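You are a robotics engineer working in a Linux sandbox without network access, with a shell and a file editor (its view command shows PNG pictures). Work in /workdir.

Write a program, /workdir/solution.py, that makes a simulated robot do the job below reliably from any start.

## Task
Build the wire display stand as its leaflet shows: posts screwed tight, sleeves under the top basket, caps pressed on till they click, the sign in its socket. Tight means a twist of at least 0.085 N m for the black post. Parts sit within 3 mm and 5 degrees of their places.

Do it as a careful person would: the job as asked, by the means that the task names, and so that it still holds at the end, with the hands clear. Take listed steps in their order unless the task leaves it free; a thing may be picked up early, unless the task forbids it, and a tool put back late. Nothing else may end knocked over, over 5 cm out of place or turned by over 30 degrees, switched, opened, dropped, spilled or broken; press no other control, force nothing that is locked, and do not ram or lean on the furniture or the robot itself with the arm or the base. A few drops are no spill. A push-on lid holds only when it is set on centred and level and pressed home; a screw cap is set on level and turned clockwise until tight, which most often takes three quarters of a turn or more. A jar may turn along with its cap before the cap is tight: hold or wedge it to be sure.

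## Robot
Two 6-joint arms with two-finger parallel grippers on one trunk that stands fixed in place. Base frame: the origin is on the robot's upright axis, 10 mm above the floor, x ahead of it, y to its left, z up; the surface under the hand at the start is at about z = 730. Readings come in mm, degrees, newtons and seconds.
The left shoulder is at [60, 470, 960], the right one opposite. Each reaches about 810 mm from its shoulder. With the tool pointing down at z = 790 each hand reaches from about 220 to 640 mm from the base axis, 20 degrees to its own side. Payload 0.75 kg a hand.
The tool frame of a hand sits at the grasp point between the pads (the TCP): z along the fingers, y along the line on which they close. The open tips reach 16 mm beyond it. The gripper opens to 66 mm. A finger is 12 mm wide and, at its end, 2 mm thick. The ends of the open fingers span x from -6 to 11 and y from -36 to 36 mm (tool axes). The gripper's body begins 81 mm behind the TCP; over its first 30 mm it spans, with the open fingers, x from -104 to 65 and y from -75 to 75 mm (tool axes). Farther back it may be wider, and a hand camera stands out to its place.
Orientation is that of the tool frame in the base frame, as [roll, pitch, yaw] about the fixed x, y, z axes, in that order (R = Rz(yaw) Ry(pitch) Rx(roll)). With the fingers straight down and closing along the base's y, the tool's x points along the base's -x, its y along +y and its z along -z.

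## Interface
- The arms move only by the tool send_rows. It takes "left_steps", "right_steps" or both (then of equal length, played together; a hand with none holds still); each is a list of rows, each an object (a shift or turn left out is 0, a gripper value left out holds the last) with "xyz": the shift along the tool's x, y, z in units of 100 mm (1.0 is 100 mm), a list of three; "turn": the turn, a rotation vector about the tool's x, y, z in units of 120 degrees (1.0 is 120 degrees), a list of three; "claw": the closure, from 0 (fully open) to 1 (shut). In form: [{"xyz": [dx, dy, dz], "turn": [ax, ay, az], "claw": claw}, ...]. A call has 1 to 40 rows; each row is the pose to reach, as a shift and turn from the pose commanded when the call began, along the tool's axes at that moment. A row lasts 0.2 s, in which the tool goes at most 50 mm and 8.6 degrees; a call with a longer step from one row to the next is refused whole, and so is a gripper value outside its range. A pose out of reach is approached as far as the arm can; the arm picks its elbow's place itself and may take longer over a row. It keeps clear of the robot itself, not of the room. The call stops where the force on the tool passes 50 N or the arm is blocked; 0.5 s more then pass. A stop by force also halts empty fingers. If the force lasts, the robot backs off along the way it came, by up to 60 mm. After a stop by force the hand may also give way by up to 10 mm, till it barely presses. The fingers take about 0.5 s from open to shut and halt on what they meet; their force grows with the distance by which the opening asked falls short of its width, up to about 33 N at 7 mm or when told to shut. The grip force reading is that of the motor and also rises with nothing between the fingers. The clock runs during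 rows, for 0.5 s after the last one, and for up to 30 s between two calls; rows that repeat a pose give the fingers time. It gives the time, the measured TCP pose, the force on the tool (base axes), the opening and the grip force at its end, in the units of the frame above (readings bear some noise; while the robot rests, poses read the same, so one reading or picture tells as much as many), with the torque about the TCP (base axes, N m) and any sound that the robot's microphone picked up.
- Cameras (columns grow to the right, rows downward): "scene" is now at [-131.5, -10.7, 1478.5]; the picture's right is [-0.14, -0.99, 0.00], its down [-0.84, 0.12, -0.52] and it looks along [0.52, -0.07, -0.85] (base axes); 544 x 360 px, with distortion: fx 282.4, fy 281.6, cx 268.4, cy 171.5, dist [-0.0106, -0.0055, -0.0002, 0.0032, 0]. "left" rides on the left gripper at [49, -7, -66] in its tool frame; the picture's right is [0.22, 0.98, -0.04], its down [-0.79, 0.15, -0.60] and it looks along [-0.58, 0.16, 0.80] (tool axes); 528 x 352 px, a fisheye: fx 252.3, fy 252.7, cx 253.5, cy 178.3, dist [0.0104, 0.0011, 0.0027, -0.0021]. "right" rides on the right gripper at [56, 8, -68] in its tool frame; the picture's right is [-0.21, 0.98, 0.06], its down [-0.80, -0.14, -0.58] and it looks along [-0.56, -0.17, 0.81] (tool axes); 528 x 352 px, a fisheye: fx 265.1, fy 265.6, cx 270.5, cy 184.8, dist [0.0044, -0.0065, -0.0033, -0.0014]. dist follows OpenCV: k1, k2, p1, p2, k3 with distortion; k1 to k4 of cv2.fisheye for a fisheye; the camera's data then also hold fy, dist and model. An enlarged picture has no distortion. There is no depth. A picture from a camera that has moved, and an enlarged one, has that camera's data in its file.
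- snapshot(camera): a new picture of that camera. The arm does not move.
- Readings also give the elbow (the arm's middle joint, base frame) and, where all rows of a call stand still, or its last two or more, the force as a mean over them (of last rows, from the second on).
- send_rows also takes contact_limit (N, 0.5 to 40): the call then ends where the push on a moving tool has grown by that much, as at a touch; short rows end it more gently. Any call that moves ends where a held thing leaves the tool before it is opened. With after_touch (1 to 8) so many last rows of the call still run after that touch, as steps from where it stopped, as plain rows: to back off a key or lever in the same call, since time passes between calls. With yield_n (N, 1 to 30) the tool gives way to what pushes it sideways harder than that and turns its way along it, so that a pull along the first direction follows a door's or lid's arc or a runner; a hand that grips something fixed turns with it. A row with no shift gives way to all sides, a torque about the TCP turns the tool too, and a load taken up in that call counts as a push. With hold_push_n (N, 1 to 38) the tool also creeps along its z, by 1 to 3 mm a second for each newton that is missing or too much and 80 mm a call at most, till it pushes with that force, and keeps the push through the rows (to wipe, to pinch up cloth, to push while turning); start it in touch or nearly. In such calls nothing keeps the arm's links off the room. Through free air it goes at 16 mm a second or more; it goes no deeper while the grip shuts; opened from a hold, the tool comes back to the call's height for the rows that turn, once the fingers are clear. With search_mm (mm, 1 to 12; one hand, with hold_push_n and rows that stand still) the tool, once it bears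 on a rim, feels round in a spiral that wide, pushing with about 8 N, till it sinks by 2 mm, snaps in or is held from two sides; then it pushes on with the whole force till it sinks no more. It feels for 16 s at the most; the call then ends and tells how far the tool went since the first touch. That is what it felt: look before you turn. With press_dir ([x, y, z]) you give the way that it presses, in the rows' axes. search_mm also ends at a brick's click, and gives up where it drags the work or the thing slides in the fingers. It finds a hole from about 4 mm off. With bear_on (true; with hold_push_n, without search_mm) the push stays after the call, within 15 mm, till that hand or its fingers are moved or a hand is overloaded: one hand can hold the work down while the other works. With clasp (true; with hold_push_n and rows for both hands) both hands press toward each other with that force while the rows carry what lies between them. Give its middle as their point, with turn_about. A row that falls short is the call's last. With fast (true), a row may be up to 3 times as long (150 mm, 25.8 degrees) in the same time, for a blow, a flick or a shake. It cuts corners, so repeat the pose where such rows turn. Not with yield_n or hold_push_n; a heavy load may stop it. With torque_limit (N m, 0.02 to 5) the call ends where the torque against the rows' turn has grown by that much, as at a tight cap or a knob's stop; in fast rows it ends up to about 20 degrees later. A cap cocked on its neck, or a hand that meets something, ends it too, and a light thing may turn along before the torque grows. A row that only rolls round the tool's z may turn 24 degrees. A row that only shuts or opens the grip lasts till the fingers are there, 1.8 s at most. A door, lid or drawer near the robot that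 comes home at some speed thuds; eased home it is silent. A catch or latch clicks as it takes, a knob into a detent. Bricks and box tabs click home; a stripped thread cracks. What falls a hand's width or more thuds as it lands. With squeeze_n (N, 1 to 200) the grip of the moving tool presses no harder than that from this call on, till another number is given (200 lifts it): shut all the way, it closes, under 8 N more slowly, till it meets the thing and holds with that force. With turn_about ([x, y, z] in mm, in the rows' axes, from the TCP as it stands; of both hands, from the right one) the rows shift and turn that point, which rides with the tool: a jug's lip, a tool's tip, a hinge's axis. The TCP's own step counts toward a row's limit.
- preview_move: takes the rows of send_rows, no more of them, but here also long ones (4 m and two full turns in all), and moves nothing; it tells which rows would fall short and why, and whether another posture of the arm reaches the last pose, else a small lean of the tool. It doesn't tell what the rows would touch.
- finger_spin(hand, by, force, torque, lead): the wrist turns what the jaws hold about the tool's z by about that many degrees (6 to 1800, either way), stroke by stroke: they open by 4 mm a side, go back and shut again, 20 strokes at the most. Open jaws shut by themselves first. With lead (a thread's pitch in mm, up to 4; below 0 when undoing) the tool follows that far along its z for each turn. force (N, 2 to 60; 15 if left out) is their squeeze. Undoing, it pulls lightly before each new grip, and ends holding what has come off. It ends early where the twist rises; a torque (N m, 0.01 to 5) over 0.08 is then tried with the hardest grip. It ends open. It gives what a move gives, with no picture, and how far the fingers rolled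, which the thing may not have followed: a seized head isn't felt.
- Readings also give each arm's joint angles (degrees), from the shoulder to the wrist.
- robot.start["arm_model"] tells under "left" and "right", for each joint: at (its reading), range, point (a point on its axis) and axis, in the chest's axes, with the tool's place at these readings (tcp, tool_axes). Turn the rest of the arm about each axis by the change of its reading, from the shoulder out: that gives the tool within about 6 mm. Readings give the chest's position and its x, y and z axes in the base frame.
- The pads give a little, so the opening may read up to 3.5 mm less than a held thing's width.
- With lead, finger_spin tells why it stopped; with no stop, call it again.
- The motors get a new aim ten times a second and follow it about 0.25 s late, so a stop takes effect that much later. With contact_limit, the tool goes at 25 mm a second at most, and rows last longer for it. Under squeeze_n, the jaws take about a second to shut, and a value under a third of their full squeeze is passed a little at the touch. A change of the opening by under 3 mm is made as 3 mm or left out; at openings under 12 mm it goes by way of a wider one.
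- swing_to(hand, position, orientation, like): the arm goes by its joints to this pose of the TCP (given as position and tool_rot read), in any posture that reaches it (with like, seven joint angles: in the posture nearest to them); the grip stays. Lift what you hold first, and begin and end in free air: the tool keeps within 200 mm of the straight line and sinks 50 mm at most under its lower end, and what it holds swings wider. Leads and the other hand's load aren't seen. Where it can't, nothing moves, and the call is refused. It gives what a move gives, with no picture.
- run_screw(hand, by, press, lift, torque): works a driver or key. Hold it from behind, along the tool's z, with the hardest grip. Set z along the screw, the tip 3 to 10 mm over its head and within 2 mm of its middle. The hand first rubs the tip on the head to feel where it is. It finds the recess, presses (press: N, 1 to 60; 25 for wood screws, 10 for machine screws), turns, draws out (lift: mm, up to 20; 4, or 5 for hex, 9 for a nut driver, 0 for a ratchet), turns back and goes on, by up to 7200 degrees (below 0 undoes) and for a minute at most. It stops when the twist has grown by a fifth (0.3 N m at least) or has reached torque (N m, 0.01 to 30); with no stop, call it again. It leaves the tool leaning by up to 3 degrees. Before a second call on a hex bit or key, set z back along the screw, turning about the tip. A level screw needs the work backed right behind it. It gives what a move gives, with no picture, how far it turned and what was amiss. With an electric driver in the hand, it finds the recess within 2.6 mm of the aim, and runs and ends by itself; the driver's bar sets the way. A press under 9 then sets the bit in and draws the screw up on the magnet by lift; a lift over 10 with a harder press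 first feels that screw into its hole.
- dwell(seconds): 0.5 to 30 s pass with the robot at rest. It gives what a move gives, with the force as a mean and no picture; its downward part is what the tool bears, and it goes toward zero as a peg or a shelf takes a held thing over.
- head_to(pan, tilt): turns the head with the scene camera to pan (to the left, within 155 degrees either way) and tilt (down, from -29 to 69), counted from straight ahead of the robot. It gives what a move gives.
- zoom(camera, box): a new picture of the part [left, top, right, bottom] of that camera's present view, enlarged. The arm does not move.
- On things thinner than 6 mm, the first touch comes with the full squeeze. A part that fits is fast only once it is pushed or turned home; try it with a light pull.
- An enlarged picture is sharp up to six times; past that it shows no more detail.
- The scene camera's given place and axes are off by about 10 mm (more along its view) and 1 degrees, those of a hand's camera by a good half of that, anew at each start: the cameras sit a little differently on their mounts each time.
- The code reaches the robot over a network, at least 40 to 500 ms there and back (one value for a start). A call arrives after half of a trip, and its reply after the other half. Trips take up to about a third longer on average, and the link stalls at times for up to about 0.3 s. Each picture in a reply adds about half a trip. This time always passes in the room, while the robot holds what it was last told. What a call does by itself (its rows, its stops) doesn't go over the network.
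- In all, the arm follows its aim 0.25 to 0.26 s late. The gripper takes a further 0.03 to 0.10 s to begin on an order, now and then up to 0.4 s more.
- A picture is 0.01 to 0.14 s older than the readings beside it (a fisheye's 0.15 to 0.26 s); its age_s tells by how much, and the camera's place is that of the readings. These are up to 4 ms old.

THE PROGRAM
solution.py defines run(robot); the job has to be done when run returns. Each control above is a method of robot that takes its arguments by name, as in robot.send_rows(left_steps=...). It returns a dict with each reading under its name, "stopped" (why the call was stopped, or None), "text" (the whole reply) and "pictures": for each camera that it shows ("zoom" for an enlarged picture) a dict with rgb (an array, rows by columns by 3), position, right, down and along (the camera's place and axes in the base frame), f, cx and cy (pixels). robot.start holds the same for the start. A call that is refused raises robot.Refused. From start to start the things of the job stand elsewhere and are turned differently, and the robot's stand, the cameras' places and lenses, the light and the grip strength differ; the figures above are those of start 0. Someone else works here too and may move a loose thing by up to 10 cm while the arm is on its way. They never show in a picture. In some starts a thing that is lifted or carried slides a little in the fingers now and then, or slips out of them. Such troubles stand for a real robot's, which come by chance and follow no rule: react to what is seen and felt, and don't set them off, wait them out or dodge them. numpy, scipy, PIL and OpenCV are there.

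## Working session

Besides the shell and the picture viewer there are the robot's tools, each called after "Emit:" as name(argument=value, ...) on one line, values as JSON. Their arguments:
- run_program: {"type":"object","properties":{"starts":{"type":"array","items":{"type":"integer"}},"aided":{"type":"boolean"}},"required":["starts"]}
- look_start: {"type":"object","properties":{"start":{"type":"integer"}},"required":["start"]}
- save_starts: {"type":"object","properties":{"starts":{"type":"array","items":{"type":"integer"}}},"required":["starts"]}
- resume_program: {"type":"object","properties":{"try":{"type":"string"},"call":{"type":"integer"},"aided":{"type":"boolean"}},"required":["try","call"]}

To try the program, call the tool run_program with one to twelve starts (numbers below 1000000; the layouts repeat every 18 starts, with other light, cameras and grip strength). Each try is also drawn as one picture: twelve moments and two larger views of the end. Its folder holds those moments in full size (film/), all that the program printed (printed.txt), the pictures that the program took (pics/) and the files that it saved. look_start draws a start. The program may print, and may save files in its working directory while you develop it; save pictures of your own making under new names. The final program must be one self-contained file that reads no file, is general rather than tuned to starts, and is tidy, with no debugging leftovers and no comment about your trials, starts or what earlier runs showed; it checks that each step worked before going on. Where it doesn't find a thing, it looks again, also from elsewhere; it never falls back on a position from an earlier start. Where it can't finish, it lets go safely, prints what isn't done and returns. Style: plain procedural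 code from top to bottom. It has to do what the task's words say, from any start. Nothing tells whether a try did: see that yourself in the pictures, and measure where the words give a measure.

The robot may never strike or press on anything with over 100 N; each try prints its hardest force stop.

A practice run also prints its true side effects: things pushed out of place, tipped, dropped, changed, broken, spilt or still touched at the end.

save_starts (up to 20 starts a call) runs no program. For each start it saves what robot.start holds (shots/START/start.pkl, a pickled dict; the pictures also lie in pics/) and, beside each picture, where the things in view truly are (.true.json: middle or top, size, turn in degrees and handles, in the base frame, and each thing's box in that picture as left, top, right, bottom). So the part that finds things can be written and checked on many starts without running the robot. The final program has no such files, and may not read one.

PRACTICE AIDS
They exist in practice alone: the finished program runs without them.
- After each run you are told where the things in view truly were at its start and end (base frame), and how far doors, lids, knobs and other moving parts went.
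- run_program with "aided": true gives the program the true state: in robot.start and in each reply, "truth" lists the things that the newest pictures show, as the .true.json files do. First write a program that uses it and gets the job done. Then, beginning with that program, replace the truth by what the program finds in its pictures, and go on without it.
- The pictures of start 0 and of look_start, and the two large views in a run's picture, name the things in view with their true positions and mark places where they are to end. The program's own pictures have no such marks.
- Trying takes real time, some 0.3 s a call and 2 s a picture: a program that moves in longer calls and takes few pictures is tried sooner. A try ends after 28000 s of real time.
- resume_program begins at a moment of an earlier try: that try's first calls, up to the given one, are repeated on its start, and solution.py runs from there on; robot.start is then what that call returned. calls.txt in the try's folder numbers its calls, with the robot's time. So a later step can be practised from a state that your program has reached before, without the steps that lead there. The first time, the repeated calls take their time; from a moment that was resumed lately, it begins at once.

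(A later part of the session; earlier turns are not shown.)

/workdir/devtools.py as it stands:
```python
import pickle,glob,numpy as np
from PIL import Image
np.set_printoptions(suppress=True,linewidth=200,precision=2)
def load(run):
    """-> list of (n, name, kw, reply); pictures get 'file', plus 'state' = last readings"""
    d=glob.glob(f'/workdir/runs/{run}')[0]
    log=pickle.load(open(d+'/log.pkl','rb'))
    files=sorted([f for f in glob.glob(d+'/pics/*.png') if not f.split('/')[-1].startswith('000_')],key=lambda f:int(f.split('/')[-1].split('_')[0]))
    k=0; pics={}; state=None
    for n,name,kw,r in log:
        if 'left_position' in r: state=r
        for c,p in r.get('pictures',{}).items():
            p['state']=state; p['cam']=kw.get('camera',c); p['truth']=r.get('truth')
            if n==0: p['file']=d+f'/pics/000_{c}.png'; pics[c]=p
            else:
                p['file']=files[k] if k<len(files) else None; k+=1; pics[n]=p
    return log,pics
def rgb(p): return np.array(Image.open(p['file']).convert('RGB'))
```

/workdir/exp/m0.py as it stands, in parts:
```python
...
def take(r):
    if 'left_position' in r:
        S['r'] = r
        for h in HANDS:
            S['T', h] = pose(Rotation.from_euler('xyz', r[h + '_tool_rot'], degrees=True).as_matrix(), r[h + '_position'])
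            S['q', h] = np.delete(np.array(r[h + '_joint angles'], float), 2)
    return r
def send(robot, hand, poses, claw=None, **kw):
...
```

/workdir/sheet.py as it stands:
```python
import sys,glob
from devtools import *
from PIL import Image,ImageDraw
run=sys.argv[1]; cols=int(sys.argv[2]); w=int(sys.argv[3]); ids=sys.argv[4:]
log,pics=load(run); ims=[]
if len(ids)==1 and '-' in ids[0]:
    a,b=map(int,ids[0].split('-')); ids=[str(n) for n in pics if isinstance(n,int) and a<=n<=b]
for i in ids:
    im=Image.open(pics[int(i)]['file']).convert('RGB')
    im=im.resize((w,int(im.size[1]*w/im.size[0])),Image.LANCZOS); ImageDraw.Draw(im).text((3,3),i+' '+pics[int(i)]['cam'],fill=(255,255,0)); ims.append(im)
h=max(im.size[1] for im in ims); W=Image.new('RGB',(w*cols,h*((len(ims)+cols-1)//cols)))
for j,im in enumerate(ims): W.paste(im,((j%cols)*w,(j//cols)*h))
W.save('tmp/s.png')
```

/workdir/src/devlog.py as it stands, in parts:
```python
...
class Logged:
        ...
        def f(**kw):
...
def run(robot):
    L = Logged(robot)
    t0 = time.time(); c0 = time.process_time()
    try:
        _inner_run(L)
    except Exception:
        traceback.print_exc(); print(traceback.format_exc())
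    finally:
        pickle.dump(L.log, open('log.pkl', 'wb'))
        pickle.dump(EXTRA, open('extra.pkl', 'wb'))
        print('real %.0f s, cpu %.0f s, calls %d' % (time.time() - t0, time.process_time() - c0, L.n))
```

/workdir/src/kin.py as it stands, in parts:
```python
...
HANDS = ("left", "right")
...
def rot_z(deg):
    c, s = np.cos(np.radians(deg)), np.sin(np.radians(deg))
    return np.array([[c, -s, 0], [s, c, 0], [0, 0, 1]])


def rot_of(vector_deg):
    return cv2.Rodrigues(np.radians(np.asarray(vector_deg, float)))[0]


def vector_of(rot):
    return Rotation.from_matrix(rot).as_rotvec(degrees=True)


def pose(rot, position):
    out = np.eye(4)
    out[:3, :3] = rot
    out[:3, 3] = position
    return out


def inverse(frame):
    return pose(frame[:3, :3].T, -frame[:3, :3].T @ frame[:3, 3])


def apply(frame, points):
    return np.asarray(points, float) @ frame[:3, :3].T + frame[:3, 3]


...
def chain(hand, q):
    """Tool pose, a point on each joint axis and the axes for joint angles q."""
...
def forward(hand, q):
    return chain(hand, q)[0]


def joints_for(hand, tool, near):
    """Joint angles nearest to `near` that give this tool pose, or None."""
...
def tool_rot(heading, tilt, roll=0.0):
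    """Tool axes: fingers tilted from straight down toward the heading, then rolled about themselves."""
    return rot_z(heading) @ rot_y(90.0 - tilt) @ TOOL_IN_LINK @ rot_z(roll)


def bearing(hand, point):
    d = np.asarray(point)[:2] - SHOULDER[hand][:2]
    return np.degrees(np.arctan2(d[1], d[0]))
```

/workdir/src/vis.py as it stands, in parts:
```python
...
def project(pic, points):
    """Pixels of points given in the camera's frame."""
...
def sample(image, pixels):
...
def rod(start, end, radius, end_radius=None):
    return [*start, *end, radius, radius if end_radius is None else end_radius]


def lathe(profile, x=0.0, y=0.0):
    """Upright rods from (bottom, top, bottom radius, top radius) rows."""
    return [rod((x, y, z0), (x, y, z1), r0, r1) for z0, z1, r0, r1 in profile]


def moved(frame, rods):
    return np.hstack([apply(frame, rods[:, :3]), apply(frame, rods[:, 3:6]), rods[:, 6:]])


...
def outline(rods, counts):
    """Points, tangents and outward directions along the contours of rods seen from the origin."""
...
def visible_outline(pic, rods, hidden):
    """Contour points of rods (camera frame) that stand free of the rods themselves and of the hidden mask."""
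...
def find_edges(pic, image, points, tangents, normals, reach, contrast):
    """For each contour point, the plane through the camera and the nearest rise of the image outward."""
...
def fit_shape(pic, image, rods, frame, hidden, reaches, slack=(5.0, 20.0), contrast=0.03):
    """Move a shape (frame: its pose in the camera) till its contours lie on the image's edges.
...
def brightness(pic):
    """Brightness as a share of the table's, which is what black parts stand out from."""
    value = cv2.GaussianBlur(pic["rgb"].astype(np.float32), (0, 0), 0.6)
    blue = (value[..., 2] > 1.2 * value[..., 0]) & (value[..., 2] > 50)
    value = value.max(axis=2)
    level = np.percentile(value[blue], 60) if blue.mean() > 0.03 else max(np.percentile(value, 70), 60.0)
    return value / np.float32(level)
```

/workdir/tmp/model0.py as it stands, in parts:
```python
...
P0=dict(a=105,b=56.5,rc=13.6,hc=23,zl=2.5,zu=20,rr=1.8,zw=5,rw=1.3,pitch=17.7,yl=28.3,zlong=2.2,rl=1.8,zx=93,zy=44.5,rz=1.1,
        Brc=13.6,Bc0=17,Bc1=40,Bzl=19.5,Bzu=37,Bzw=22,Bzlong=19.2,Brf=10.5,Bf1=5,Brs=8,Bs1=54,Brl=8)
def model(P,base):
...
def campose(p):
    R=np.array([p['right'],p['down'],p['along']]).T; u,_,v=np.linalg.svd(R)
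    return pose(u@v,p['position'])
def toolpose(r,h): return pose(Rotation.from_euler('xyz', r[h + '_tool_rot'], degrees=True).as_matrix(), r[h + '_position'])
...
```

View /workdir/tmp/s.png

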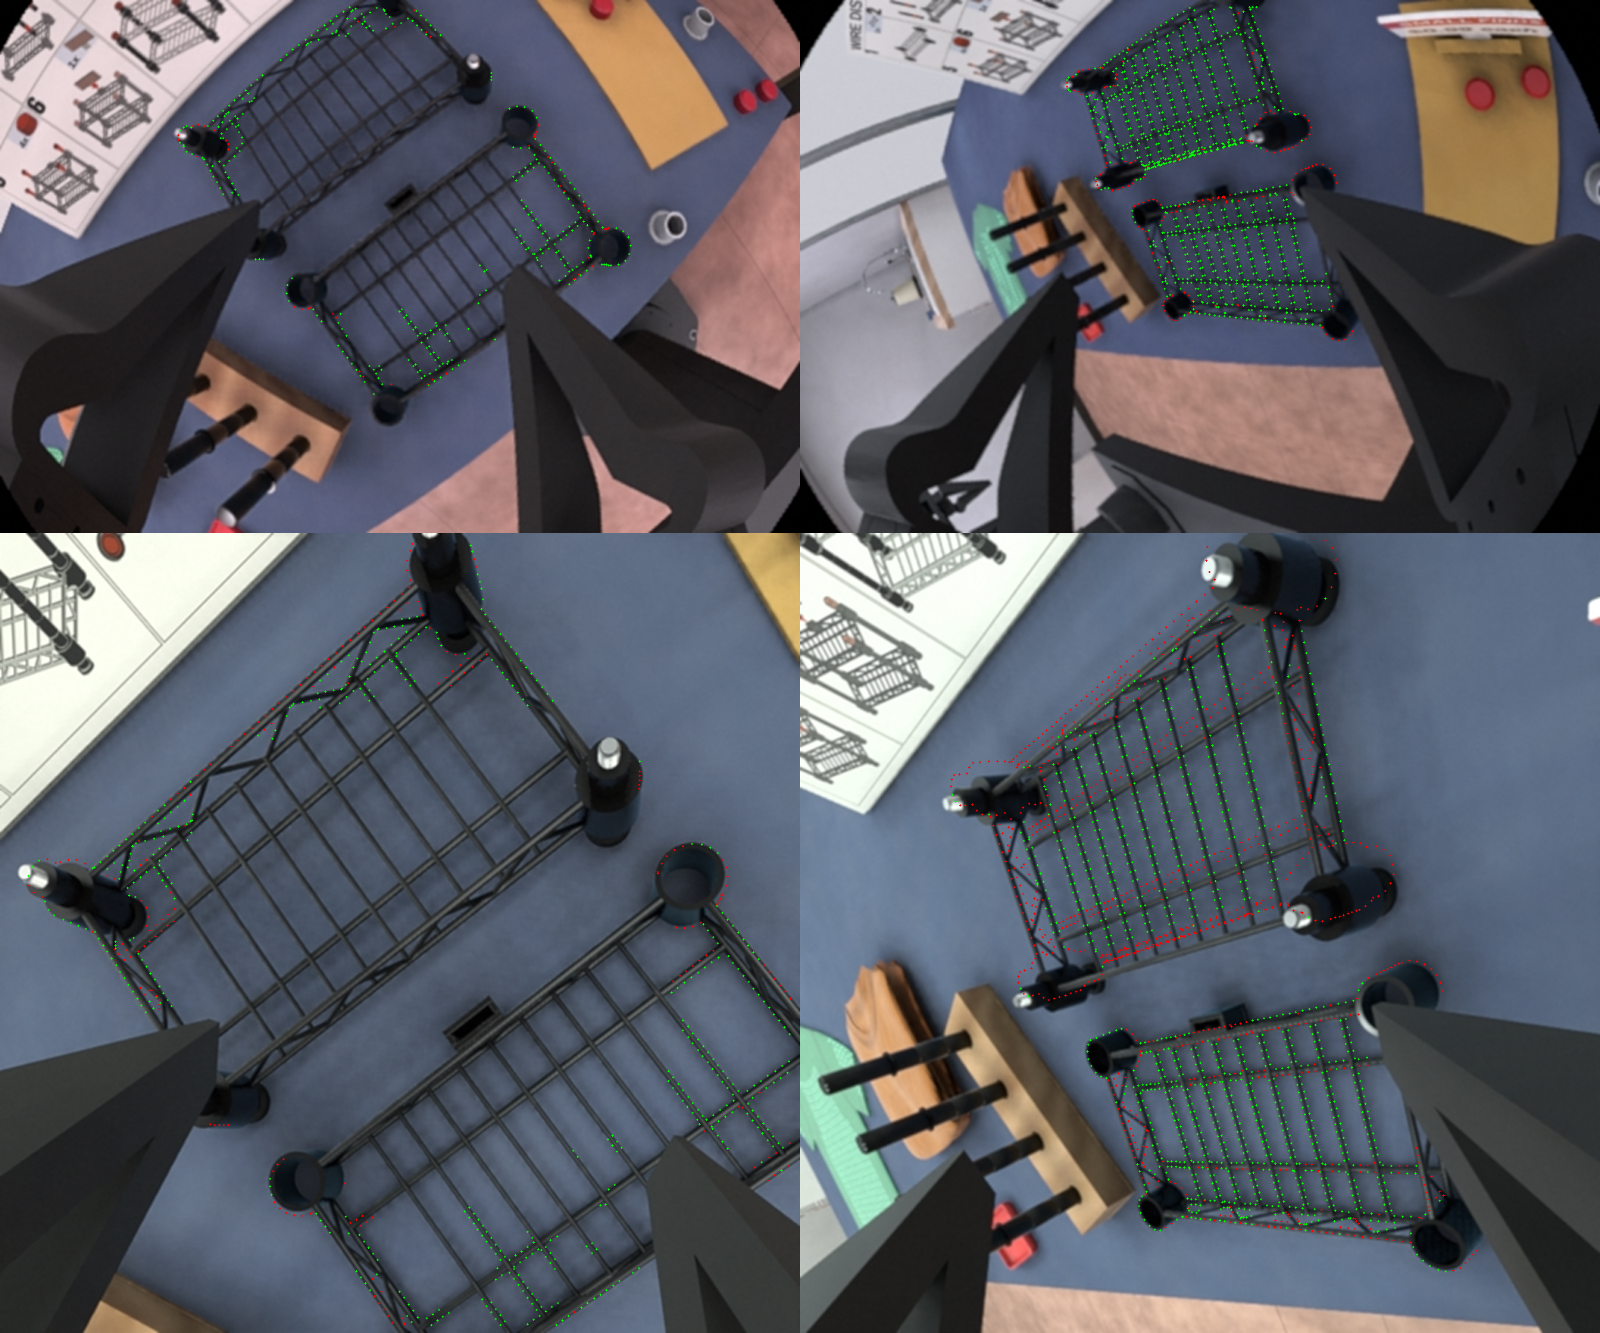

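```bash
cd /workdir && export OMP_NUM_THREADS=1 OPENBLAS_NUM_THREADS=1 && cat > tmp/c.py <<'EOF'
exec(open('/workdir/tmp/model0.py').read())
res=pickle.load(open('/workdir/tmp/fits0.pkl','rb'))
sel=[(k,v) for k,v in res.items() if v['share']>0.7 and v['cnt']>550 and not v['pic'].get('model')]
sel.sort(key=lambda kv:np.linalg.norm(kv[1]['T'][:3,3])/kv[1]['pic']['f'])
sel=[kv for kv in sel if kv[0][3]==0][:35]+[kv for kv in sel if kv[0][3]==1][:45]
print(len(sel))
P=dict(P0); keys=[k for k in P if k!='a']
for it in range(3):
    H=np.eye(len(keys))*1.0; g=np.zeros(len(keys)); sh=[]
    Ms={b:model(P,b) for b in(0,1)}; Md={b:[model({**P,k:P[k]+0.01},b) for k in keys] for b in(0,1)}
    for (st,h,n,b),v in sel:
        p=dict(v['pic']); p['rgb']=rgb(p); img=brightness(p); hid=cv2.imdecode(v['hid'],0); sc=v['sc']
        T,share,cnt,_=fit_shape(p,img,Ms[b]*sc,v['T'],hid,[2,2]); v['T']=T; sh.append((share,p['dbg'][3]))
        pts,tg,nm,idx,keep,counts=visible_outline(p,moved(T,Ms[b]*sc),hid)
        pl,fd=find_edges(p,img,pts,tg,nm,3,0.03); e=(pl*pts).sum(1)
        w=fd/(1+(e/[2,1.2,0.8][it])**2)**2
        Jp=np.hstack([np.cross(pts,pl),pl]); 
        Jm=np.array([((outline(moved(T,m*sc),counts)[0][keep]-pts)*pl).sum(1)/0.01 for m in Md[b]]).T
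        A=np.linalg.solve(Jp.T@(Jp*w[:,None]),Jp.T@(np.hstack([Jm,e[:,None]])*w[:,None])); Z=np.hstack([Jm,e[:,None]])-Jp@A
        H+=Z[:,:-1].T@(Z[:,:-1]*w[:,None]); g+=Z[:,:-1].T@(w*Z[:,-1])
    d=-np.linalg.solve(H,g)
    for k,x in zip(keys,d): P[k]+=x
    print(np.mean(sh,0),{k:round(float(x),2) for k,x in P.items()})
pickle.dump(P,open('/workdir/tmp/P.pkl','wb'))
EOF
time python3 tmp/c.py | tail -2
cat > tmp/d.py <<'EOF'
exec(open('/workdir/tmp/model0.py').read())
# servo model from swing data
for st in (0,1,3):
  log,pics=load(f'007_start{st}')
  for h in HANDS:
    D=[];TAU=[];Q=[];S=[];G=[];prev=None
    for n,name,kw,r in log:
        if name=='swing_to' and kw['hand']==h and 'refused' not in r:
            qc=np.delete(kw['like'],2); q=np.delete(r[h+'_joint angles'],2)
            T,pt,ax=chain(h,q); F=np.array(r[h+'_wrist_force']); M=np.array(r[h+'_ft_torque'])
            tau=np.cross(ax,T[:3,3]-pt)@F/1000+ax@M
            if prev is not None: D.append(q-qc);TAU.append(tau);Q.append(q);S.append(np.clip((qc-prev)/1.5,-1,1))
            prev=qc
    D,TAU,Q,S=map(np.array,(D,TAU,Q,S))
    print(st,h)
    for j in range(6):
        A=np.c_[np.ones(len(D)),S[:,j]]; c=np.linalg.lstsq(A,D[:,j],rcond=None)[0]; c2=np.linalg.lstsq(A,TAU[:,j],rcond=None)[0]
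        print('  j',j,'dq',c,'res %.2f'%np.std(D[:,j]-A@c),'tau',c2,'res %.2f'%np.std(TAU[:,j]-A@c2))
EOF
python3 tmp/d.py
```

```text
[0.93 0.  ] {'a': 105.0, 'b': 57.24, 'rc': 13.37, 'hc': 23.06, 'zl': 1.86, 'zu': 20.58, 'rr': 1.72, 'zw': 4.11, 'rw': 1.15, 'pitch': 17.66, 'yl': 28.62, 'zlong': 1.58, 'rl': 1.72, 'zx': 92.25, 'zy': 44.49, 'rz': 1.24, 'Brc': 12.82, 'Bc0': 16.05, 'Bc1': 39.71, 'Bzl': 18.78, 'Bzu': 37.56, 'Bzw': 20.93, 'Bzlong': 18.67, 'Brf': 10.46, 'Bf1': 4.21, 'Brs': 7.4, 'Bs1': 55.08, 'Brl': 7.34}
[0.94 0.  ] {'a': 105.0, 'b': 57.28, 'rc': 13.37, 'hc': 23.11, 'zl': 1.86, 'zu': 20.7, 'rr': 1.73, 'zw': 4.14, 'rw': 1.15, 'pitch': 17.66, 'yl': 28.64, 'zlong': 1.63, 'rl': 1.74, 'zx': 92.23, 'zy': 44.47, 'rz': 1.26, 'Brc': 12.79, 'Bc0': 16.05, 'Bc1': 39.73, 'Bzl': 18.77, 'Bzu': 37.64, 'Bzw': 20.93, 'Bzlong': 18.69, 'Brf': 10.46, 'Bf1': 4.22, 'Brs': 7.39, 'Bs1': 55.25, 'Brl': 7.2}
0 left
  j 0 dq [-0.   -0.09] res 0.07 tau [-0.   -0.04] res 0.28
  j 1 dq [ 0.9  -0.66] res 0.25 tau [0.56 0.66] res 0.31
  j 2 dq [ 0.47 -0.58] res 0.21 tau [ 0.24 -2.78] res 0.40
  j 3 dq [ 0.03 -0.16] res 0.17 tau [ 0.01 -0.04] res 0.12
  j 4 dq [ 0.08 -0.32] res 0.22 tau [0.26 1.28] res 1.30
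  j 5 dq [-0.06 -0.12] res 0.20 tau [-0.01 -0.  ] res 0.03
0 right
  j 0 dq [-0.02 -0.16] res 0.09 tau [ 0.04 -0.12] res 0.34
  j 1 dq [ 1.09 -0.74] res 0.26 tau [ 0.63 -0.04] res 0.79
  j 2 dq [ 0.51 -0.41] res 0.28 tau [ 0.37 -2.25] res 0.58
  j 3 dq [ 0.03 -0.18] res 0.50 tau [ 0.01 -0.02] res 0.10
  j 4 dq [ 0.07 -0.19] res 0.26 tau [0.34 0.93] res 1.41
  j 5 dq [-0.06 -0.35] res 0.44 tau [0.   0.01] res 0.05
1 left
  j 0 dq [-0.03 -0.14] res 0.10 tau [ 0.08 -0.06] res 0.31
  j 1 dq [ 0.97 -0.67] res 0.21 tau [0.43 0.15] res 0.49
  j 2 dq [ 0.46 -0.45] res 0.17 tau [ 0.02 -2.25] res 0.39
  j 3 dq [ 0.02 -0.23] res 0.19 tau [0.03 0.01] res 0.13
  j 4 dq [ 0.05 -0.28] res 0.22 tau [0.06 0.84] res 1.30
  j 5 dq [-0.12 -0.32] res 0.19 tau [-0.    0.01] res 0.03
1 right
  j 0 dq [ 0.03 -0.07] res 0.14 tau [0.18 0.07] res 0.33
  j 1 dq [ 1.07 -0.74] res 0.20 tau [0.53 0.07] res 0.76
  j 2 dq [ 0.51 -0.52] res 0.20 tau [ 0.23 -2.39] res 0.61
  j 3 dq [-0.07 -0.15] res 0.25 tau [ 0.01 -0.04] res 0.10
  j 4 dq [ 0.09 -0.23] res 0.24 tau [0.46 0.84] res 1.56
  j 5 dq [-0.03 -0.15] res 0.29 tau [ 0.01 -0.01] res 0.05
3 left
  j 0 dq [-0.01 -0.14] res 0.09 tau [ 0.01 -0.13] res 0.25
  j 1 dq [ 0.82 -0.55] res 0.23 tau [0.32 0.47] res 0.50
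  j 2 dq [ 0.45 -0.52] res 0.26 tau [ 0.06 -2.59] res 0.56
  j 3 dq [-0.01 -0.21] res 0.19 tau [ 0.01 -0.03] res 0.16
  j 4 dq [ 0.05 -0.27] res 0.22 tau [0.32 1.29] res 1.09
  j 5 dq [-0.07 -0.24] res 0.21 tau [ 0. -0.] res 0.03
3 right
  j 0 dq [-0.01 -0.09] res 0.08 tau [-0.11 -0.1 ] res 0.37
  j 1 dq [ 1.11 -0.76] res 0.26 tau [0.93 0.05] res 0.90
  j 2 dq [ 0.44 -0.51] res 0.19 tau [ 0.25 -2.45] res 0.78
  j 3 dq [-0.01 -0.17] res 0.24 tau [-0.02 -0.05] res 0.11
  j 4 dq [ 0.15 -0.22] res 0.24 tau [0.23 0.9 ] res 1.56
  j 5 dq [-0.07 -0.22] res 0.28 tau [0.01 0.01] res 0.05
real	0m15.932s
user	0m15.390s
sys	0m0.389s
```

```bash
cd /workdir && export OMP_NUM_THREADS=1 OPENBLAS_NUM_THREADS=1 && cat > src/shapes.py <<'EOF'


# ---------------------------------------------------------------- the kit's shapes, at full size

CORNERS = np.array([[110.0, 60.0], [-110.0, 60.0], [-110.0, -60.0], [110.0, -60.0]])
SHOULDER_TOP = 58.0
STUD_TOP = 67.0


def wire_shelf(z):
    rods = [rod((x, -60, z + 4.3), (x, 60, z + 4.3), 1.2) for x in np.linspace(-74, 74, 9)]
    heights = (z + 1.95, z + 21.7)
    xs, ys = np.linspace(-96.6, 96.6, 9), np.linspace(-46.6, 46.6, 5)
    for s in (1, -1):
        for h in heights:
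            rods += [rod((-97, 60 * s, h), (97, 60 * s, h), 1.8), rod((110 * s, -47, h), (110 * s, 47, h), 1.8)]
        rods.append(rod((-110, 30 * s, z + 1.8), (110, 30 * s, z + 1.8), 1.8))
        rods += [rod((xs[k], 60 * s, heights[k % 2]), (xs[k + 1], 60 * s, heights[1 - k % 2]), 1.3) for k in range(8)]
        rods += [rod((110 * s, ys[k], heights[k % 2]), (110 * s, ys[k + 1], heights[1 - k % 2]), 1.3) for k in range(4)]
    return rods


def at_corners(profile):
    return [one for x, y in CORNERS for one in lathe(profile, x, y)]


BASE = np.array(at_corners([(0, 4.4, 11, 11), (4.4, 16.8, 7.6, 7.6), (16.8, 41.6, 13.4, 13.4), (41.6, SHOULDER_TOP, 7.8, 7.8)])
                + wire_shelf(17.7))
BASKET = np.array(at_corners([(0, 24.1, 14, 14)]) + wire_shelf(0.0))
EOF
cat > tmp/e.py <<'EOF'
exec(open('/workdir/tmp/model0.py').read()+open('/workdir/src/shapes.py').read())
res=pickle.load(open('/workdir/tmp/fits0.pkl','rb'))
for (st,h,n,b),v in res.items():
    if v['share']<0.6: continue
    p=dict(v['pic']); p['rgb']=rgb(p); T=v['T'].copy(); T[:3,3]*=110/105/v['sc']
    v['T'],v['share'],v['cnt'],v['mat']=fit_shape(p,brightness(p),[BASKET,BASE][b],T,cv2.imdecode(v['hid'],0),[2,1.5,1.5])
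pickle.dump(res,open('/workdir/tmp/fits1.pkl','wb'))
EOF
python3 tmp/e.py
cat > tmp/f.py <<'EOF'
exec(open('/workdir/tmp/model0.py').read()+open('/workdir/src/shapes.py').read())
res=pickle.load(open('/workdir/tmp/fits1.pkl','rb'))
ok=lambda v:v['share']>0.8 and v['cnt']>300
def gravity(h,q):
    T,pt,ax=chain(h,q); g=np.array([0,0,-9.81e-3])
    ms=[(0.8,(pt[1]+pt[2])/2*0.7+pt[2]*0.3,2),(0.75,(pt[2]+pt[3])/2,3),(0.8,T[:3,3]-T[:3,2]*115-T[:3,0]*15,6)]
    return np.array([sum(m*ax[j]@np.cross(c-pt[j],g) for m,c,k in ms if j<k) for j in range(6)])
def data(st,h):
    log,pics=load(f'007_start{st}'); prev=None; dirs={}; d=np.zeros(6)
    for n,name,kw,r in log:
        if 'left_position' in r:
            q=np.delete(r[h+'_joint angles'],2)
            if prev is not None: d=np.clip(d+(q-prev)/0.5,-1,1)
            prev=q
        dirs[n]=d
    out=[]
    for (s,hh,n,b),v in res.items():
        if (s,hh)==(st,h) and ok(v):
            r=v['pic']['state']; q=np.delete(r[h+'_joint angles'],2)
            out.append(dict(v,n=n,b=b,q=q,tool=toolpose(r,h),C=campose(v['pic']),g=gravity(h,q),d=dirs[n],fish=bool(v['pic'].get('model'))))
    return out
if __name__=='__main__':
  for st in (0,1,3,6):
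    for h in HANDS:
        D=data(st,h)
        # fisheye vs zoom consistency
        dd=[]
        for a in D:
            for c in D:
                if a['fish'] and c['n']==a['n']+1 and a['b']==c['b']:
                    dd.append(np.r_[vector_of(a['T'][:3,:3]@c['T'][:3,:3].T),project(a['pic'],a['T'][:3,3])-project(a['pic'],c['T'][:3,3]),np.linalg.norm(a['T'][:3,3])-np.linalg.norm(c['T'][:3,3])])
        print(st,h,len(D),'fish-zoom',np.median(dd,0),np.std(dd,0))
        D=[a for a in D if not a['fish']]
        W0={a['b']:a['W'] for a in D}
        names=['mount','off','flex','play','gplay','obj']; sl=dict(mount=range(0,6),off=range(6,12),flex=range(12,18),play=range(18,24),gplay=range(24,30))
        def resid(x,ret=False):
            out=[]; s=x[30]
            for a in D:
                q=a['q']+x[6:12]+x[12:18]*a['g']+x[18:24]*a['d']+x[24:30]*np.tanh(a['g']/0.03)
                C=forward(h,q)@inverse(forward(h,a['q']))@a['C']@pose(rot_of(x[:3]),x[3:6])
                o=x[31+3*a['b']:34+3*a['b']]; W=W0[a['b']]@pose(rot_z(o[2]),[o[0],o[1],x[37]])
                T=a['T'].copy(); T[:3,3]*=s; E=C@T
                out.append(np.r_[vector_of(E[:3,:3]@W[:3,:3].T)*3,E[:3,3]-W[:3,3]])
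            if ret: return np.array(out)
            return np.r_[np.ravel(out),x[:30]/sig,x[31:]/0.3]
        for use in (['mount','off'],['mount','off','flex'],['mount','off','flex','play'],['mount','off','flex','gplay'],['mount','off','flex','play','gplay']):
            sig=np.ones(30)*1e-4
            for u in use: sig[list(sl[u])]=10
            sig[11]=1e-4
            x=np.zeros(38); x[30]=0.96
            x=optimize.least_squares(resid,x,method='lm',max_nfev=200).x; r=resid(x,True)
            print('   rms',r.std(0),'s %.4f'%x[30],*[f'{u} {x[list(sl[u])]}' for u in use if len(use) in(3,5)])
EOF
time python3 tmp/f.py
```

```text
0 left 119 fish-zoom [-0.01 -0.12 -0.05 -0.39 -0.42  0.97] [0.16 0.16 0.08 0.1  0.15 0.4 ]
   rms [0.29 0.3  0.14 0.28 0.43 0.39] s 0.9588
   rms [0.27 0.28 0.13 0.32 0.39 0.29] s 0.9597 mount [ 0.18  2.36 -2.82 -4.48  3.06  4.12] off [ 0.07 -0.42  1.03 -0.21 -1.03  0.  ] flex [ 0.    0.02 -0.12 -0.28  0.09 -0.51]
   rms [0.27 0.28 0.13 0.33 0.36 0.29] s 0.9595
   rms [0.26 0.28 0.13 0.32 0.39 0.28] s 0.9595
   rms [0.27 0.28 0.13 0.32 0.37 0.28] s 0.9594 mount [ 0.18  2.36 -2.84 -4.5   3.04  4.2 ] off [ 0.08 -0.21  0.51 -0.23 -1.16  0.  ] flex [ 0.    0.02 -0.12 -0.53  0.2  -2.29] play [-0.01 -0.02 -0.03 -0.   -0.01 -0.  ] gplay [ 0.   -0.21  0.51  0.05  0.1   0.08]
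0 right 85 fish-zoom [-0.05 -0.09 -0.11 -0.44 -0.44  0.81] [0.45 0.26 0.24 0.22 0.3  1.13]
   rms [0.28 0.4  0.21 0.58 0.49 0.49] s 0.9580
   rms [0.27 0.39 0.22 0.52 0.46 0.38] s 0.9588 mount [ -0.53   0.55   0.6    5.12 -12.81  -5.15] off [ 0.02 -1.04  0.89  0.69 -1.58  0.  ] flex [ 0.    0.05 -0.02  0.36  0.03 -0.54]
   rms [0.27 0.4  0.22 0.49 0.45 0.38] s 0.9587
   rms [0.25 0.41 0.22 0.48 0.47 0.36] s 0.9591
   rms [0.25 0.41 0.22 0.45 0.45 0.38] s 0.9590 mount [ -0.54   0.54   0.61   5.12 -12.85  -4.91] off [ 0.02 -0.52  0.48  0.69 -1.59  0.  ] flex [ 0.    0.04 -0.03  0.12 -0.14 -0.22] play [ 0.02  0.   -0.    0.01  0.03  0.03] gplay [ 0.   -0.52  0.48  0.05  0.06 -0.03]
1 left 24 fish-zoom [ 0.02 -0.02  0.09 -0.42 -0.38  0.79] [0.12 0.25 0.14 1.22 0.21 0.14]
   rms [0.29 0.35 0.2  0.23 0.44 0.42] s 0.9747
   rms [0.29 0.3  0.22 0.2  0.45 0.38] s 0.9754 mount [ 0.04  0.41 -0.63  0.27 -1.91 -3.41] off [ 2.51 -0.01  0.   -6.11 -1.18  0.  ] flex [ 0.    0.01  0.02  0.01 -0.37 -0.01]
   rms [0.26 0.3  0.21 0.27 0.4  0.35] s 0.9738
   rms [0.3  0.3  0.22 0.2  0.44 0.37] s 0.9752
   rms [0.27 0.3  0.21 0.26 0.4  0.35] s 0.9738 mount [ 0.07  0.38 -0.6   0.45 -2.12 -2.79] off [ 2.53 -0.02 -0.12 -6.12 -1.26  0.  ] flex [ 0.    0.02  0.09 -0.31 -0.47 -0.97] play [ 0.03 -0.02 -0.03  0.   -0.04 -0.01] gplay [ 0.   -0.02 -0.12  0.02  0.08  0.05]
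1 right 87 fish-zoom [-0.08 -0.03 -0.03 -0.42 -0.37  1.26] [0.16 0.15 0.19 0.46 0.32 0.89]
   rms [0.22 0.26 0.13 0.37 0.26 0.43] s 0.9699
   rms [0.25 0.22 0.11 0.32 0.26 0.21] s 0.9712 mount [  0.09   1.55  -1.79   3.59  -3.92 -12.73] off [-0.64 -1.07  0.72  2.03 -0.92  0.  ] flex [ 0.    0.04  0.04  0.24 -0.04 -0.57]
   rms [0.24 0.23 0.12 0.28 0.26 0.21] s 0.9711
   rms [0.25 0.22 0.11 0.32 0.26 0.21] s 0.9712
   rms [0.24 0.23 0.12 0.28 0.26 0.2 ] s 0.9712 mount [  0.09   1.54  -1.78   3.64  -4.02 -12.54] off [-0.64 -0.59  0.43  2.01 -0.1   0.  ] flex [ 0.    0.05  0.02  0.48  0.07 -0.84] play [ 0.   -0.03 -0.04  0.03 -0.01 -0.  ] gplay [ 0.   -0.59  0.43 -0.01 -0.87  0.01]
3 left 116 fish-zoom [-0.01 -0.13 -0.02 -0.47 -0.37  0.92] [0.15 0.22 0.12 0.67 0.41 0.41]
   rms [0.25 0.23 0.14 0.3  0.4  0.35] s 0.9472
   rms [0.22 0.22 0.13 0.3  0.39 0.32] s 0.9475 mount [ 0.51  0.14  0.2   0.5   1.89 -3.4 ] off [-1.45 -0.01  0.09  3.49  0.67 -0.  ] flex [ 0.    0.   -0.03 -0.26  0.01 -0.9 ]
   rms [0.23 0.22 0.14 0.3  0.36 0.31] s 0.9472
   rms [0.23 0.2  0.12 0.26 0.4  0.31] s 0.9474
   rms [0.23 0.21 0.13 0.27 0.37 0.3 ] s 0.9472 mount [ 0.51  0.13  0.22  0.55  1.86 -3.45] off [-1.45  0.02  0.03  3.5   0.67 -0.  ] flex [ 0.    0.   -0.04 -0.02 -0.06 -2.47] play [-0.02  0.01  0.01 -0.02  0.   -0.04] gplay [ 0.    0.02  0.03 -0.06  0.01  0.11]
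3 right 116 fish-zoom [-0.06 -0.05 -0.1  -0.44 -0.4   1.14] [0.15 0.17 0.17 0.57 0.38 0.79]
   rms [0.28 0.41 0.15 0.35 0.5  0.38] s 0.9462
   rms [0.33 0.38 0.14 0.38 0.45 0.33] s 0.9454 mount [ 0.22 -0.04 -0.93  2.95  2.33  1.19] off [ 0.11  0.53  0.19 -0.93  0.03  0.  ] flex [ 0.   -0.03 -0.02 -0.65 -0.68  0.63]
   rms [0.32 0.37 0.14 0.38 0.44 0.33] s 0.9449
   rms [0.33 0.38 0.14 0.38 0.45 0.33] s 0.9454
   rms [0.32 0.37 0.14 0.37 0.44 0.33] s 0.9449 mount [ 0.23 -0.04 -0.93  2.93  2.41  1.07] off [ 0.12  0.31  0.05 -0.93 -0.16  0.  ] flex [ 0.   -0.03 -0.02 -0.69 -0.69 -0.09] play [-0.02 -0.   -0.01 -0.01 -0.   -0.02] gplay [0.   0.31 0.05 0.01 0.19 0.04]
6 left 120 fish-zoom [-0.07 -0.15  0.04 -0.34 -0.55  1.26] [0.28 0.22 0.28 0.5  0.63 0.96]
   rms [0.36 0.36 0.34 0.89 1.07 0.96] s 0.9418
   rms [0.5  0.36 0.34 0.76 0.9  0.45] s 0.9433 mount [-1.01  2.29 -3.55 -0.16  3.08 -0.39] off [-0.5  -1.98  0.65  2.92 -2.94  0.  ] flex [ 0.    0.1   0.34  0.74 -0.11 -0.96]
   rms [0.48 0.37 0.3  0.71 0.83 0.42] s 0.9429
   rms [0.5  0.39 0.35 0.68 0.87 0.44] s 0.9430
   rms [0.48 0.39 0.31 0.61 0.79 0.42] s 0.9426 mount [-1.    2.3  -3.54 -0.21  2.87  0.33] off [-0.5  -1.02  0.85  2.93 -5.58  0.  ] flex [ 0.    0.1   0.07  0.75 -0.24 -6.93] play [ 0.02 -0.03 -0.06 -0.03 -0.01 -0.07] gplay [ 0.   -1.02  0.85 -0.04  2.69  0.37]
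6 right 115 fish-zoom [-0.04 -0.02  0.01 -0.46 -0.73  0.79] [0.19 0.24 0.28 1.04 0.87 1.39]
   rms [0.48 0.5  0.59 0.96 1.18 0.92] s 0.9453
   rms [0.47 0.48 0.58 0.96 1.17 0.92] s 0.9450 mount [-0.32  0.69 -1.27 -0.64  5.12  3.02] off [-0.81  0.28 -0.4   1.93  0.5  -0.  ] flex [ 0.   -0.01  0.08  0.31 -0.13 -1.98]
   rms [0.46 0.44 0.43 0.72 0.89 0.82] s 0.9454
   rms [0.47 0.47 0.58 0.94 1.17 0.92] s 0.9448
   rms [0.45 0.44 0.42 0.71 0.88 0.83] s 0.9454 mount [-0.28  0.72 -1.33 -0.79  4.69  3.47] off [-0.84  0.13 -0.27  1.98  0.25 -0.  ] flex [ 0.   -0.03  0.16  0.31 -0.1  -3.58] play [ 0.02 -0.02 -0.08 -0.09 -0.13 -0.21] gplay [ 0.    0.13 -0.27 -0.08  0.22  0.29]
real	1m0.251s
user	0m59.830s
sys	0m0.084s
```

```bash
cd /workdir
cat > exp/e4.py <<'EOF'

def swing(robot,h,q):
    T=forward(h,q)
    r=take(robot.swing_to(hand=h, position=T[:3, 3].tolist(), orientation=Rotation.from_matrix(T[:3, :3]).as_euler('xyz', degrees=True).tolist(), like=np.insert(q,2,0).tolist()))
    S['C',h]=T
    return r
def run(robot):
    take(robot.start); z=np.zeros(6)
    swing(robot,'right',joints_for('right',pose(tool_rot(50,0),[230,-270,1060]),z))
    swing(robot,'left',joints_for('left',pose(tool_rot(-40,5),[430,150,950]),z))
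    robot.dwell(seconds=3)
    robot.snapshot(camera='left')
    for b in ([114,0,414,260],[144,0,384,240],[174,10,354,190],[200,20,320,140],[230,30,330,130],[180,40,260,120],[200,20,320,140]):
        p=robot.zoom(camera='left',box=b)['pictures']['zoom']; print(b,p['f'],p['cx'],p['cy'],p['rgb'].shape)
    swing(robot,'right',joints_for('right',pose(tool_rot(55,58),[310,-110,960]),z))
    for roll in (0,90,180,-90):
        swing(robot,'left',joints_for('left',pose(tool_rot(55+roll,0),[520,190,930]),z))
        robot.zoom(camera='right',box=[174,100,354,280])
    send(robot,'left',[S['C','left']]*2,claw=1); robot.zoom(camera='right',box=[174,100,354,280])
    # back of the sign, side table, leaflet
    swing(robot,'left',joints_for('left',pose(tool_rot(-25,0),[290,360,1060]),z))
    for p,t,r in (([380,-200,1030],0,0),([380,-200,1030],20,0),([380,-200,1030],0,90),([380,-200,1030],0,170),([560,-150,960],25,0),([620,-150,900],25,170)):
        swing(robot,'right',joints_for('right',pose(tool_rot(bearing('right',p),t,r),p),z)); robot.snapshot(camera='right')
EOF
cat src/kin.py exp/m0.py exp/e4.py src/devlog.py > solution.py
```

```text
(no output)
```

Emit:
run_program(starts=[0], aided=true)

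```text
start 0: the program ran to its end; ended at 17 s after 14 calls; force stops 0; side effects: none; picture: runs/008_start0/film.png
truly, at the start (base frame, mm): stand base middle [617.0, 105.0, 762.0], turned -95.0 degrees; top basket middle [435.0, 87.0, 742.0], turned -96.0 degrees; price sign middle [579.0, -163.0, 771.0], turned -92.0 degrees; tapered sleeve middle [393.0, -238.0, 743.0], turned 59.0 degrees; tapered sleeve middle [489.0, -248.0, 743.0], turned 120.0 degrees; tapered sleeve middle [657.0, -83.0, 743.0], turned -72.0 degrees; black post middle [475.0, 332.0, 806.0], turned 163.0 degrees; post cap middle [369.0, -109.0, 738.0], turned 70.0 degrees; black post middle [525.0, 315.0, 806.0], turned -45.0 degrees; post cap middle [382.0, -177.0, 738.0], turned 98.0 degrees; black post middle [575.0, 298.0, 806.0], turned -35.0 degrees; post cap middle [317.0, 27.0, 738.0], turned 90.0 degrees; black post middle [625.0, 280.0, 806.0], turned -4.0 degrees; post cap middle [490.0, -79.0, 738.0], turned 46.0 degrees; post holder middle [550.0, 306.0, 746.0], turned -109.0 degrees; cork parts board middle [500.0, -160.0, 739.0], turned -92.0 degrees
truly, at the end (base frame, mm): stand base middle [617.0, 105.0, 762.0], turned -95.0 degrees; top basket middle [435.0, 87.0, 742.0], turned -96.0 degrees; price sign middle [579.0, -163.0, 771.0], turned -92.0 degrees; tapered sleeve middle [393.0, -238.0, 743.0], turned 59.0 degrees; tapered sleeve middle [489.0, -248.0, 743.0], turned 120.0 degrees; tapered sleeve middle [657.0, -83.0, 743.0], turned -72.0 degrees; tapered sleeve middle [645.0, -197.0, 743.0], turned -69.0 degrees; black post middle [475.0, 332.0, 806.0], turned 163.0 degrees; post cap middle [369.0, -109.0, 738.0], turned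 70.0 degrees; black post middle [525.0, 315.0, 806.0], turned -45.0 degrees; post cap middle [382.0, -177.0, 738.0], turned 98.0 degrees; black post middle [575.0, 298.0, 806.0], turned -35.0 degrees; post cap middle [317.0, 27.0, 738.0], turned 90.0 degrees; black post middle [625.0, 280.0, 806.0], turned -4.0 degrees; post cap middle [490.0, -79.0, 738.0], turned 46.0 degrees; post holder middle [550.0, 306.0, 746.0], turned -109.0 degrees
[114, 0, 414, 260] 315.1 238.9 362.7 (528, 528, 3)
[144, 0, 384, 240] 418.8 235.9 405.6 (528, 528, 3)
[174, 10, 354, 190] 598.1 229.6 498.4 (528, 528, 3)
[200, 20, 320, 140] 899.9 235.4 665.4 (528, 528, 3)
[230, 30, 330, 130] 1073.1 130.2 735.9 (528, 528, 3)
[180, 40, 260, 120] 1347.6 469.4 844.5 (528, 528, 3)
[200, 20, 320, 140] 899.9 235.4 665.4 (528, 528, 3)
Traceback (most recent call last):
  File "solution.py", line 212, in run
    _inner_run(L)
    ~~~~~~~~~~^^^
  File "solution.py", line 177, in run
    swing(robot,'left',joints_for('left',pose(tool_rot(55+roll,0),[520,190,930]),z))
    ~~~~~^^^^^^^^^^^^^^^^^^^^^^^^^^^^^^^^^^^^^^^^^^^^^^^^^^^^^^^^^^^^^^^^^^^^^^^^^^^
  File "solution.py", line 163, in swing
    T=forward(h,q)
  File "solution.py", line 80, in forward
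    return chain(hand, q)[0]
           ~~~~~^^^^^^^^^
  File "solution.py", line 68, in chain
    waist = rot_z(s * q[0])
                      ~^^^
TypeError: 'NoneType' object is not subscriptable
Traceback (most recent call last):
  File "solution.py", line 212, in run
    _inner_run(L)
    ~~~~~~~~~~^^^
  File "solution.py", line 177, in run
    swing(robot,'left',joints_for('left',pose(tool_rot(55+roll,0),[520,190,930]),z))
    ~~~~~^^^^^^^^^^^^^^^^^^^^^^^^^^^^^^^^^^^^^^^^^^^^^^^^^^^^^^^^^^^^^^^^^^^^^^^^^^^
  File "solution.py", line 163, in swing
    T=forward(h,q)
  File "solution.py", line 80, in forward
    return chain(hand, q)[0]
           ~~~~~^^^^^^^^^
  File "solution.py", line 68, in chain
    waist = rot_z(s * q[0])
                      ~^^^
TypeError: 'NoneType' object is not subscriptable

real 14 s, cpu 0 s, calls 14
```

```bash
cd /workdir && python3 sheet.py '008*' 3 520 13-22; cp tmp/s.png tmp/s1.png; python3 sheet.py '008*' 3 520 23-50; python3 - <<'EOF'
from devtools import *
seen={}
for run in ['008*','007_start0','007_start1','007_start3','007_start6']:
    log,pics=load(run); s={}
    for n,name,kw,r in log:
        for t in r.get('truth') or []: s[t['name']]=t
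    print(run,[(n,t['centre'],t['size'],t['yaw']) for n,t in s.items() if n not in('stand base','top basket','price sign','tapered sleeve','black post','post cap','cork parts board','post holder')].__repr__().replace('.0',''))
EOF
```

```text
008* [('desk lamp', [553, -450, 1118], [170, 374, 456], -54)]
007_start0 [('red tray', [394, 521, 737], [82, 58, 13], -120), ('desk lamp', [553, -450, 1118], [170, 374, 456], -54), ('stand leaflet', [836, 113, 874], [455, 209, 287], -81)]
007_start1 [('red tray', [422, 506, 740], [80, 61, 11], -77), ('desk lamp', [591, -442, 1123], [170, 374, 456], -106), ('price block', [409, 648, 759], [49, 26, 39], 153), ('stand leaflet', [887, 142, 878], [452, 207, 286], -100)]
007_start3 [('desk lamp', [484, -443, 1126], [170, 374, 456], -148), ('red tray', [419, 521, 743], [91, 64, 11], -50), ('stand leaflet', [846, 89, 861], [391, 179, 247], -97)]
007_start6 [('red tray', [355, 492, 736], [85, 61, 12], -114)]Traceback (most recent call last):
  File "/workdir/sheet.py", line 11, in <module>
    h=max(im.size[1] for im in ims); W=Image.new('RGB',(w*cols,h*((len(ims)+cols-1)//cols)))
ValueError: max() iterable argument is empty
```

View /workdir/tmp/s1.png

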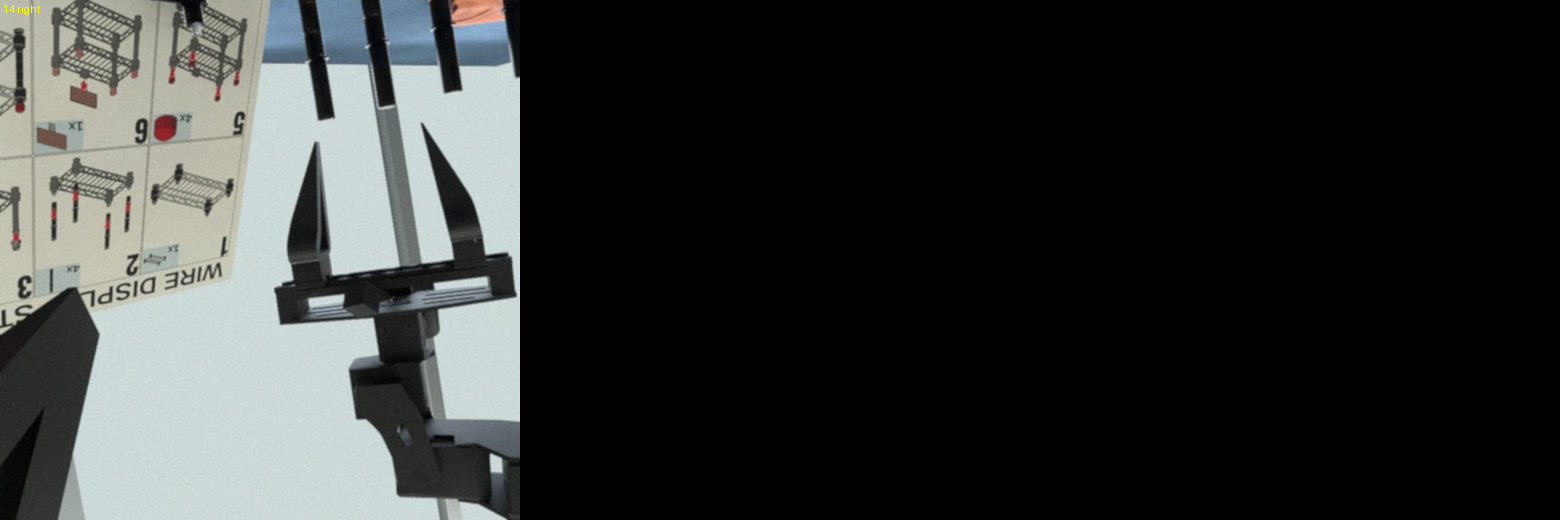

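View /workdir/tmp/s.png

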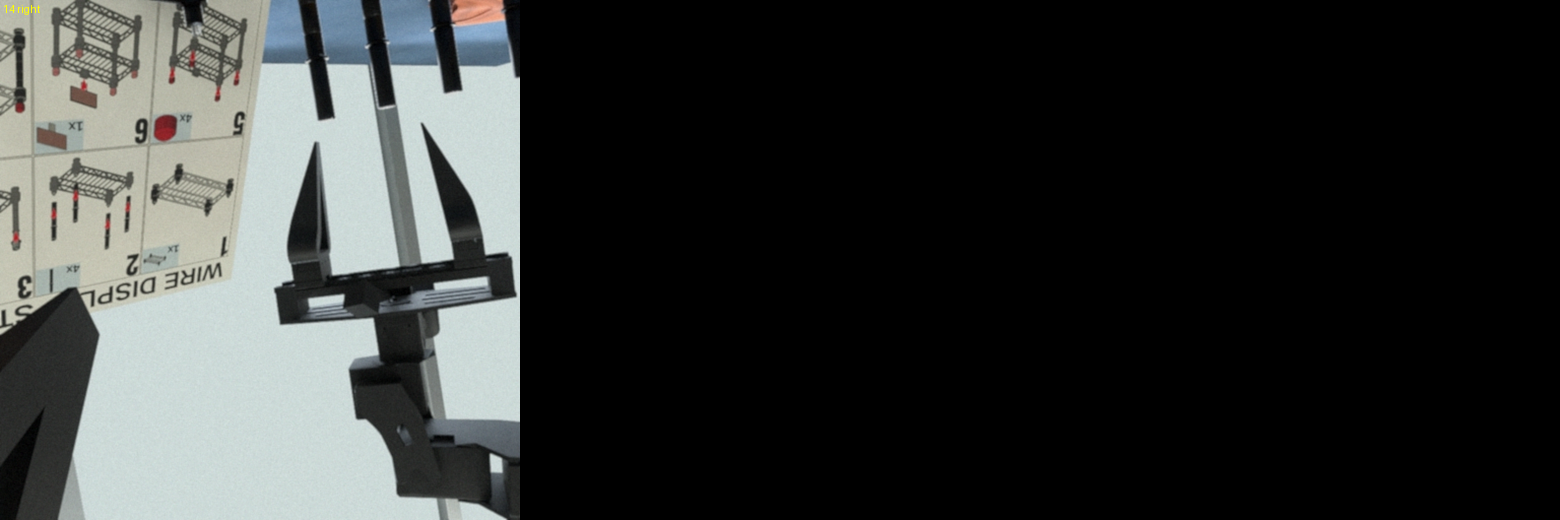

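```bash
cd /workdir && python3 - <<'EOF'
s=open('exp/e4.py').read()
s=s.replace("""    for roll in (0,90,180,-90):
        swing(robot,'left',joints_for('left',pose(tool_rot(55+roll,0),[520,190,930]),z))
""","""    for roll in (-172,-135,-86,-45,4,45,94):
        q=joints_for('left',pose(tool_rot(55,0),[520,190,950]),z); q[5]=roll
        swing(robot,'left',q)
""").replace("; print(b,p['f'],p['cx'],p['cy'],p['rgb'].shape)","")
open('exp/e4.py','w').write(s)
s=open('src/devlog.py').read().replace("traceback.print_exc(); print(traceback.format_exc())","print(traceback.format_exc()[-900:])")
open('src/devlog.py','w').write(s)
EOF
cat src/kin.py exp/m0.py exp/e4.py src/devlog.py > solution.py
cat > tmp/g.py <<'EOF'
exec(open('/workdir/tmp/model0.py').read()+open('/workdir/src/shapes.py').read())
CAL={'left':([0.18,2.36,-2.82,-4.48,3.06,4.12],[0.07,-0.33,0.68,-0.21,-1.0,0]),'right':([-0.53,0.55,0.6,5.12,-12.81,-5.15],[0.02,-0.8,0.83,0.69,-1.58,0])}
def true(p,h):
    r=p['state']; q=np.delete(r[h+'_joint angles'],2); return forward(h,q+CAL[h][1])@inverse(forward(h,q))
def tcam(p): m=CAL[p['cam']][0]; return true(p,p['cam'])@campose(p)@pose(rot_of(m[:3]),m[3:])
if __name__=='__main__':
    log,pics=load('009*')
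    W=pose(rot_z(-96),[435,87,730.3]); sc=0.959
    for n in range(4,12):
        p=pics[n]; p['rgb']=rgb(p); hid=np.zeros(p['rgb'].shape[:2],np.uint8)
        T,sh,cnt,_=fit_shape(p,brightness(p),BASKET*sc,inverse(tcam(p))@W,hid,np.r_[p['f']/150,p['f']/250,2,1.5,1.5])
        print(n,p['f'],round(sh,2),cnt,T[:3,3],vector_of(T[:3,:3]),round(p['dbg'][3],2))
    out=[]
    for n in (18,22,26):
        p=pics[n]; p['rgb']=rgb(p); Tl=true(p,'left')@toolpose(p['state'],'left')@pose(rot_z(-3.6),[0,0,0])
        a,z=np.meshgrid(np.arange(-120,120,.5),np.arange(-240,30,.5))
        X=np.stack([a,0*a,z],-1) if n==22 else np.stack([0*a,a,z],-1)
        im=np.ascontiguousarray(sample(p['rgb'],project(p,apply(inverse(tcam(p))@Tl,X)))); im=(255*(im/255)**0.6).astype(np.uint8)
        for k in range(0,480,40): im[::4,k]=(255,0,0) if k==240 else (255,255,0)
        for k in range(0,540,40): im[k,::4]=(255,0,0) if k==480 else (255,255,0)
        out.append(im)
    Image.fromarray(np.hstack(out)).save('/workdir/tmp/s1.png')
EOF
```

```text
(no output)
```

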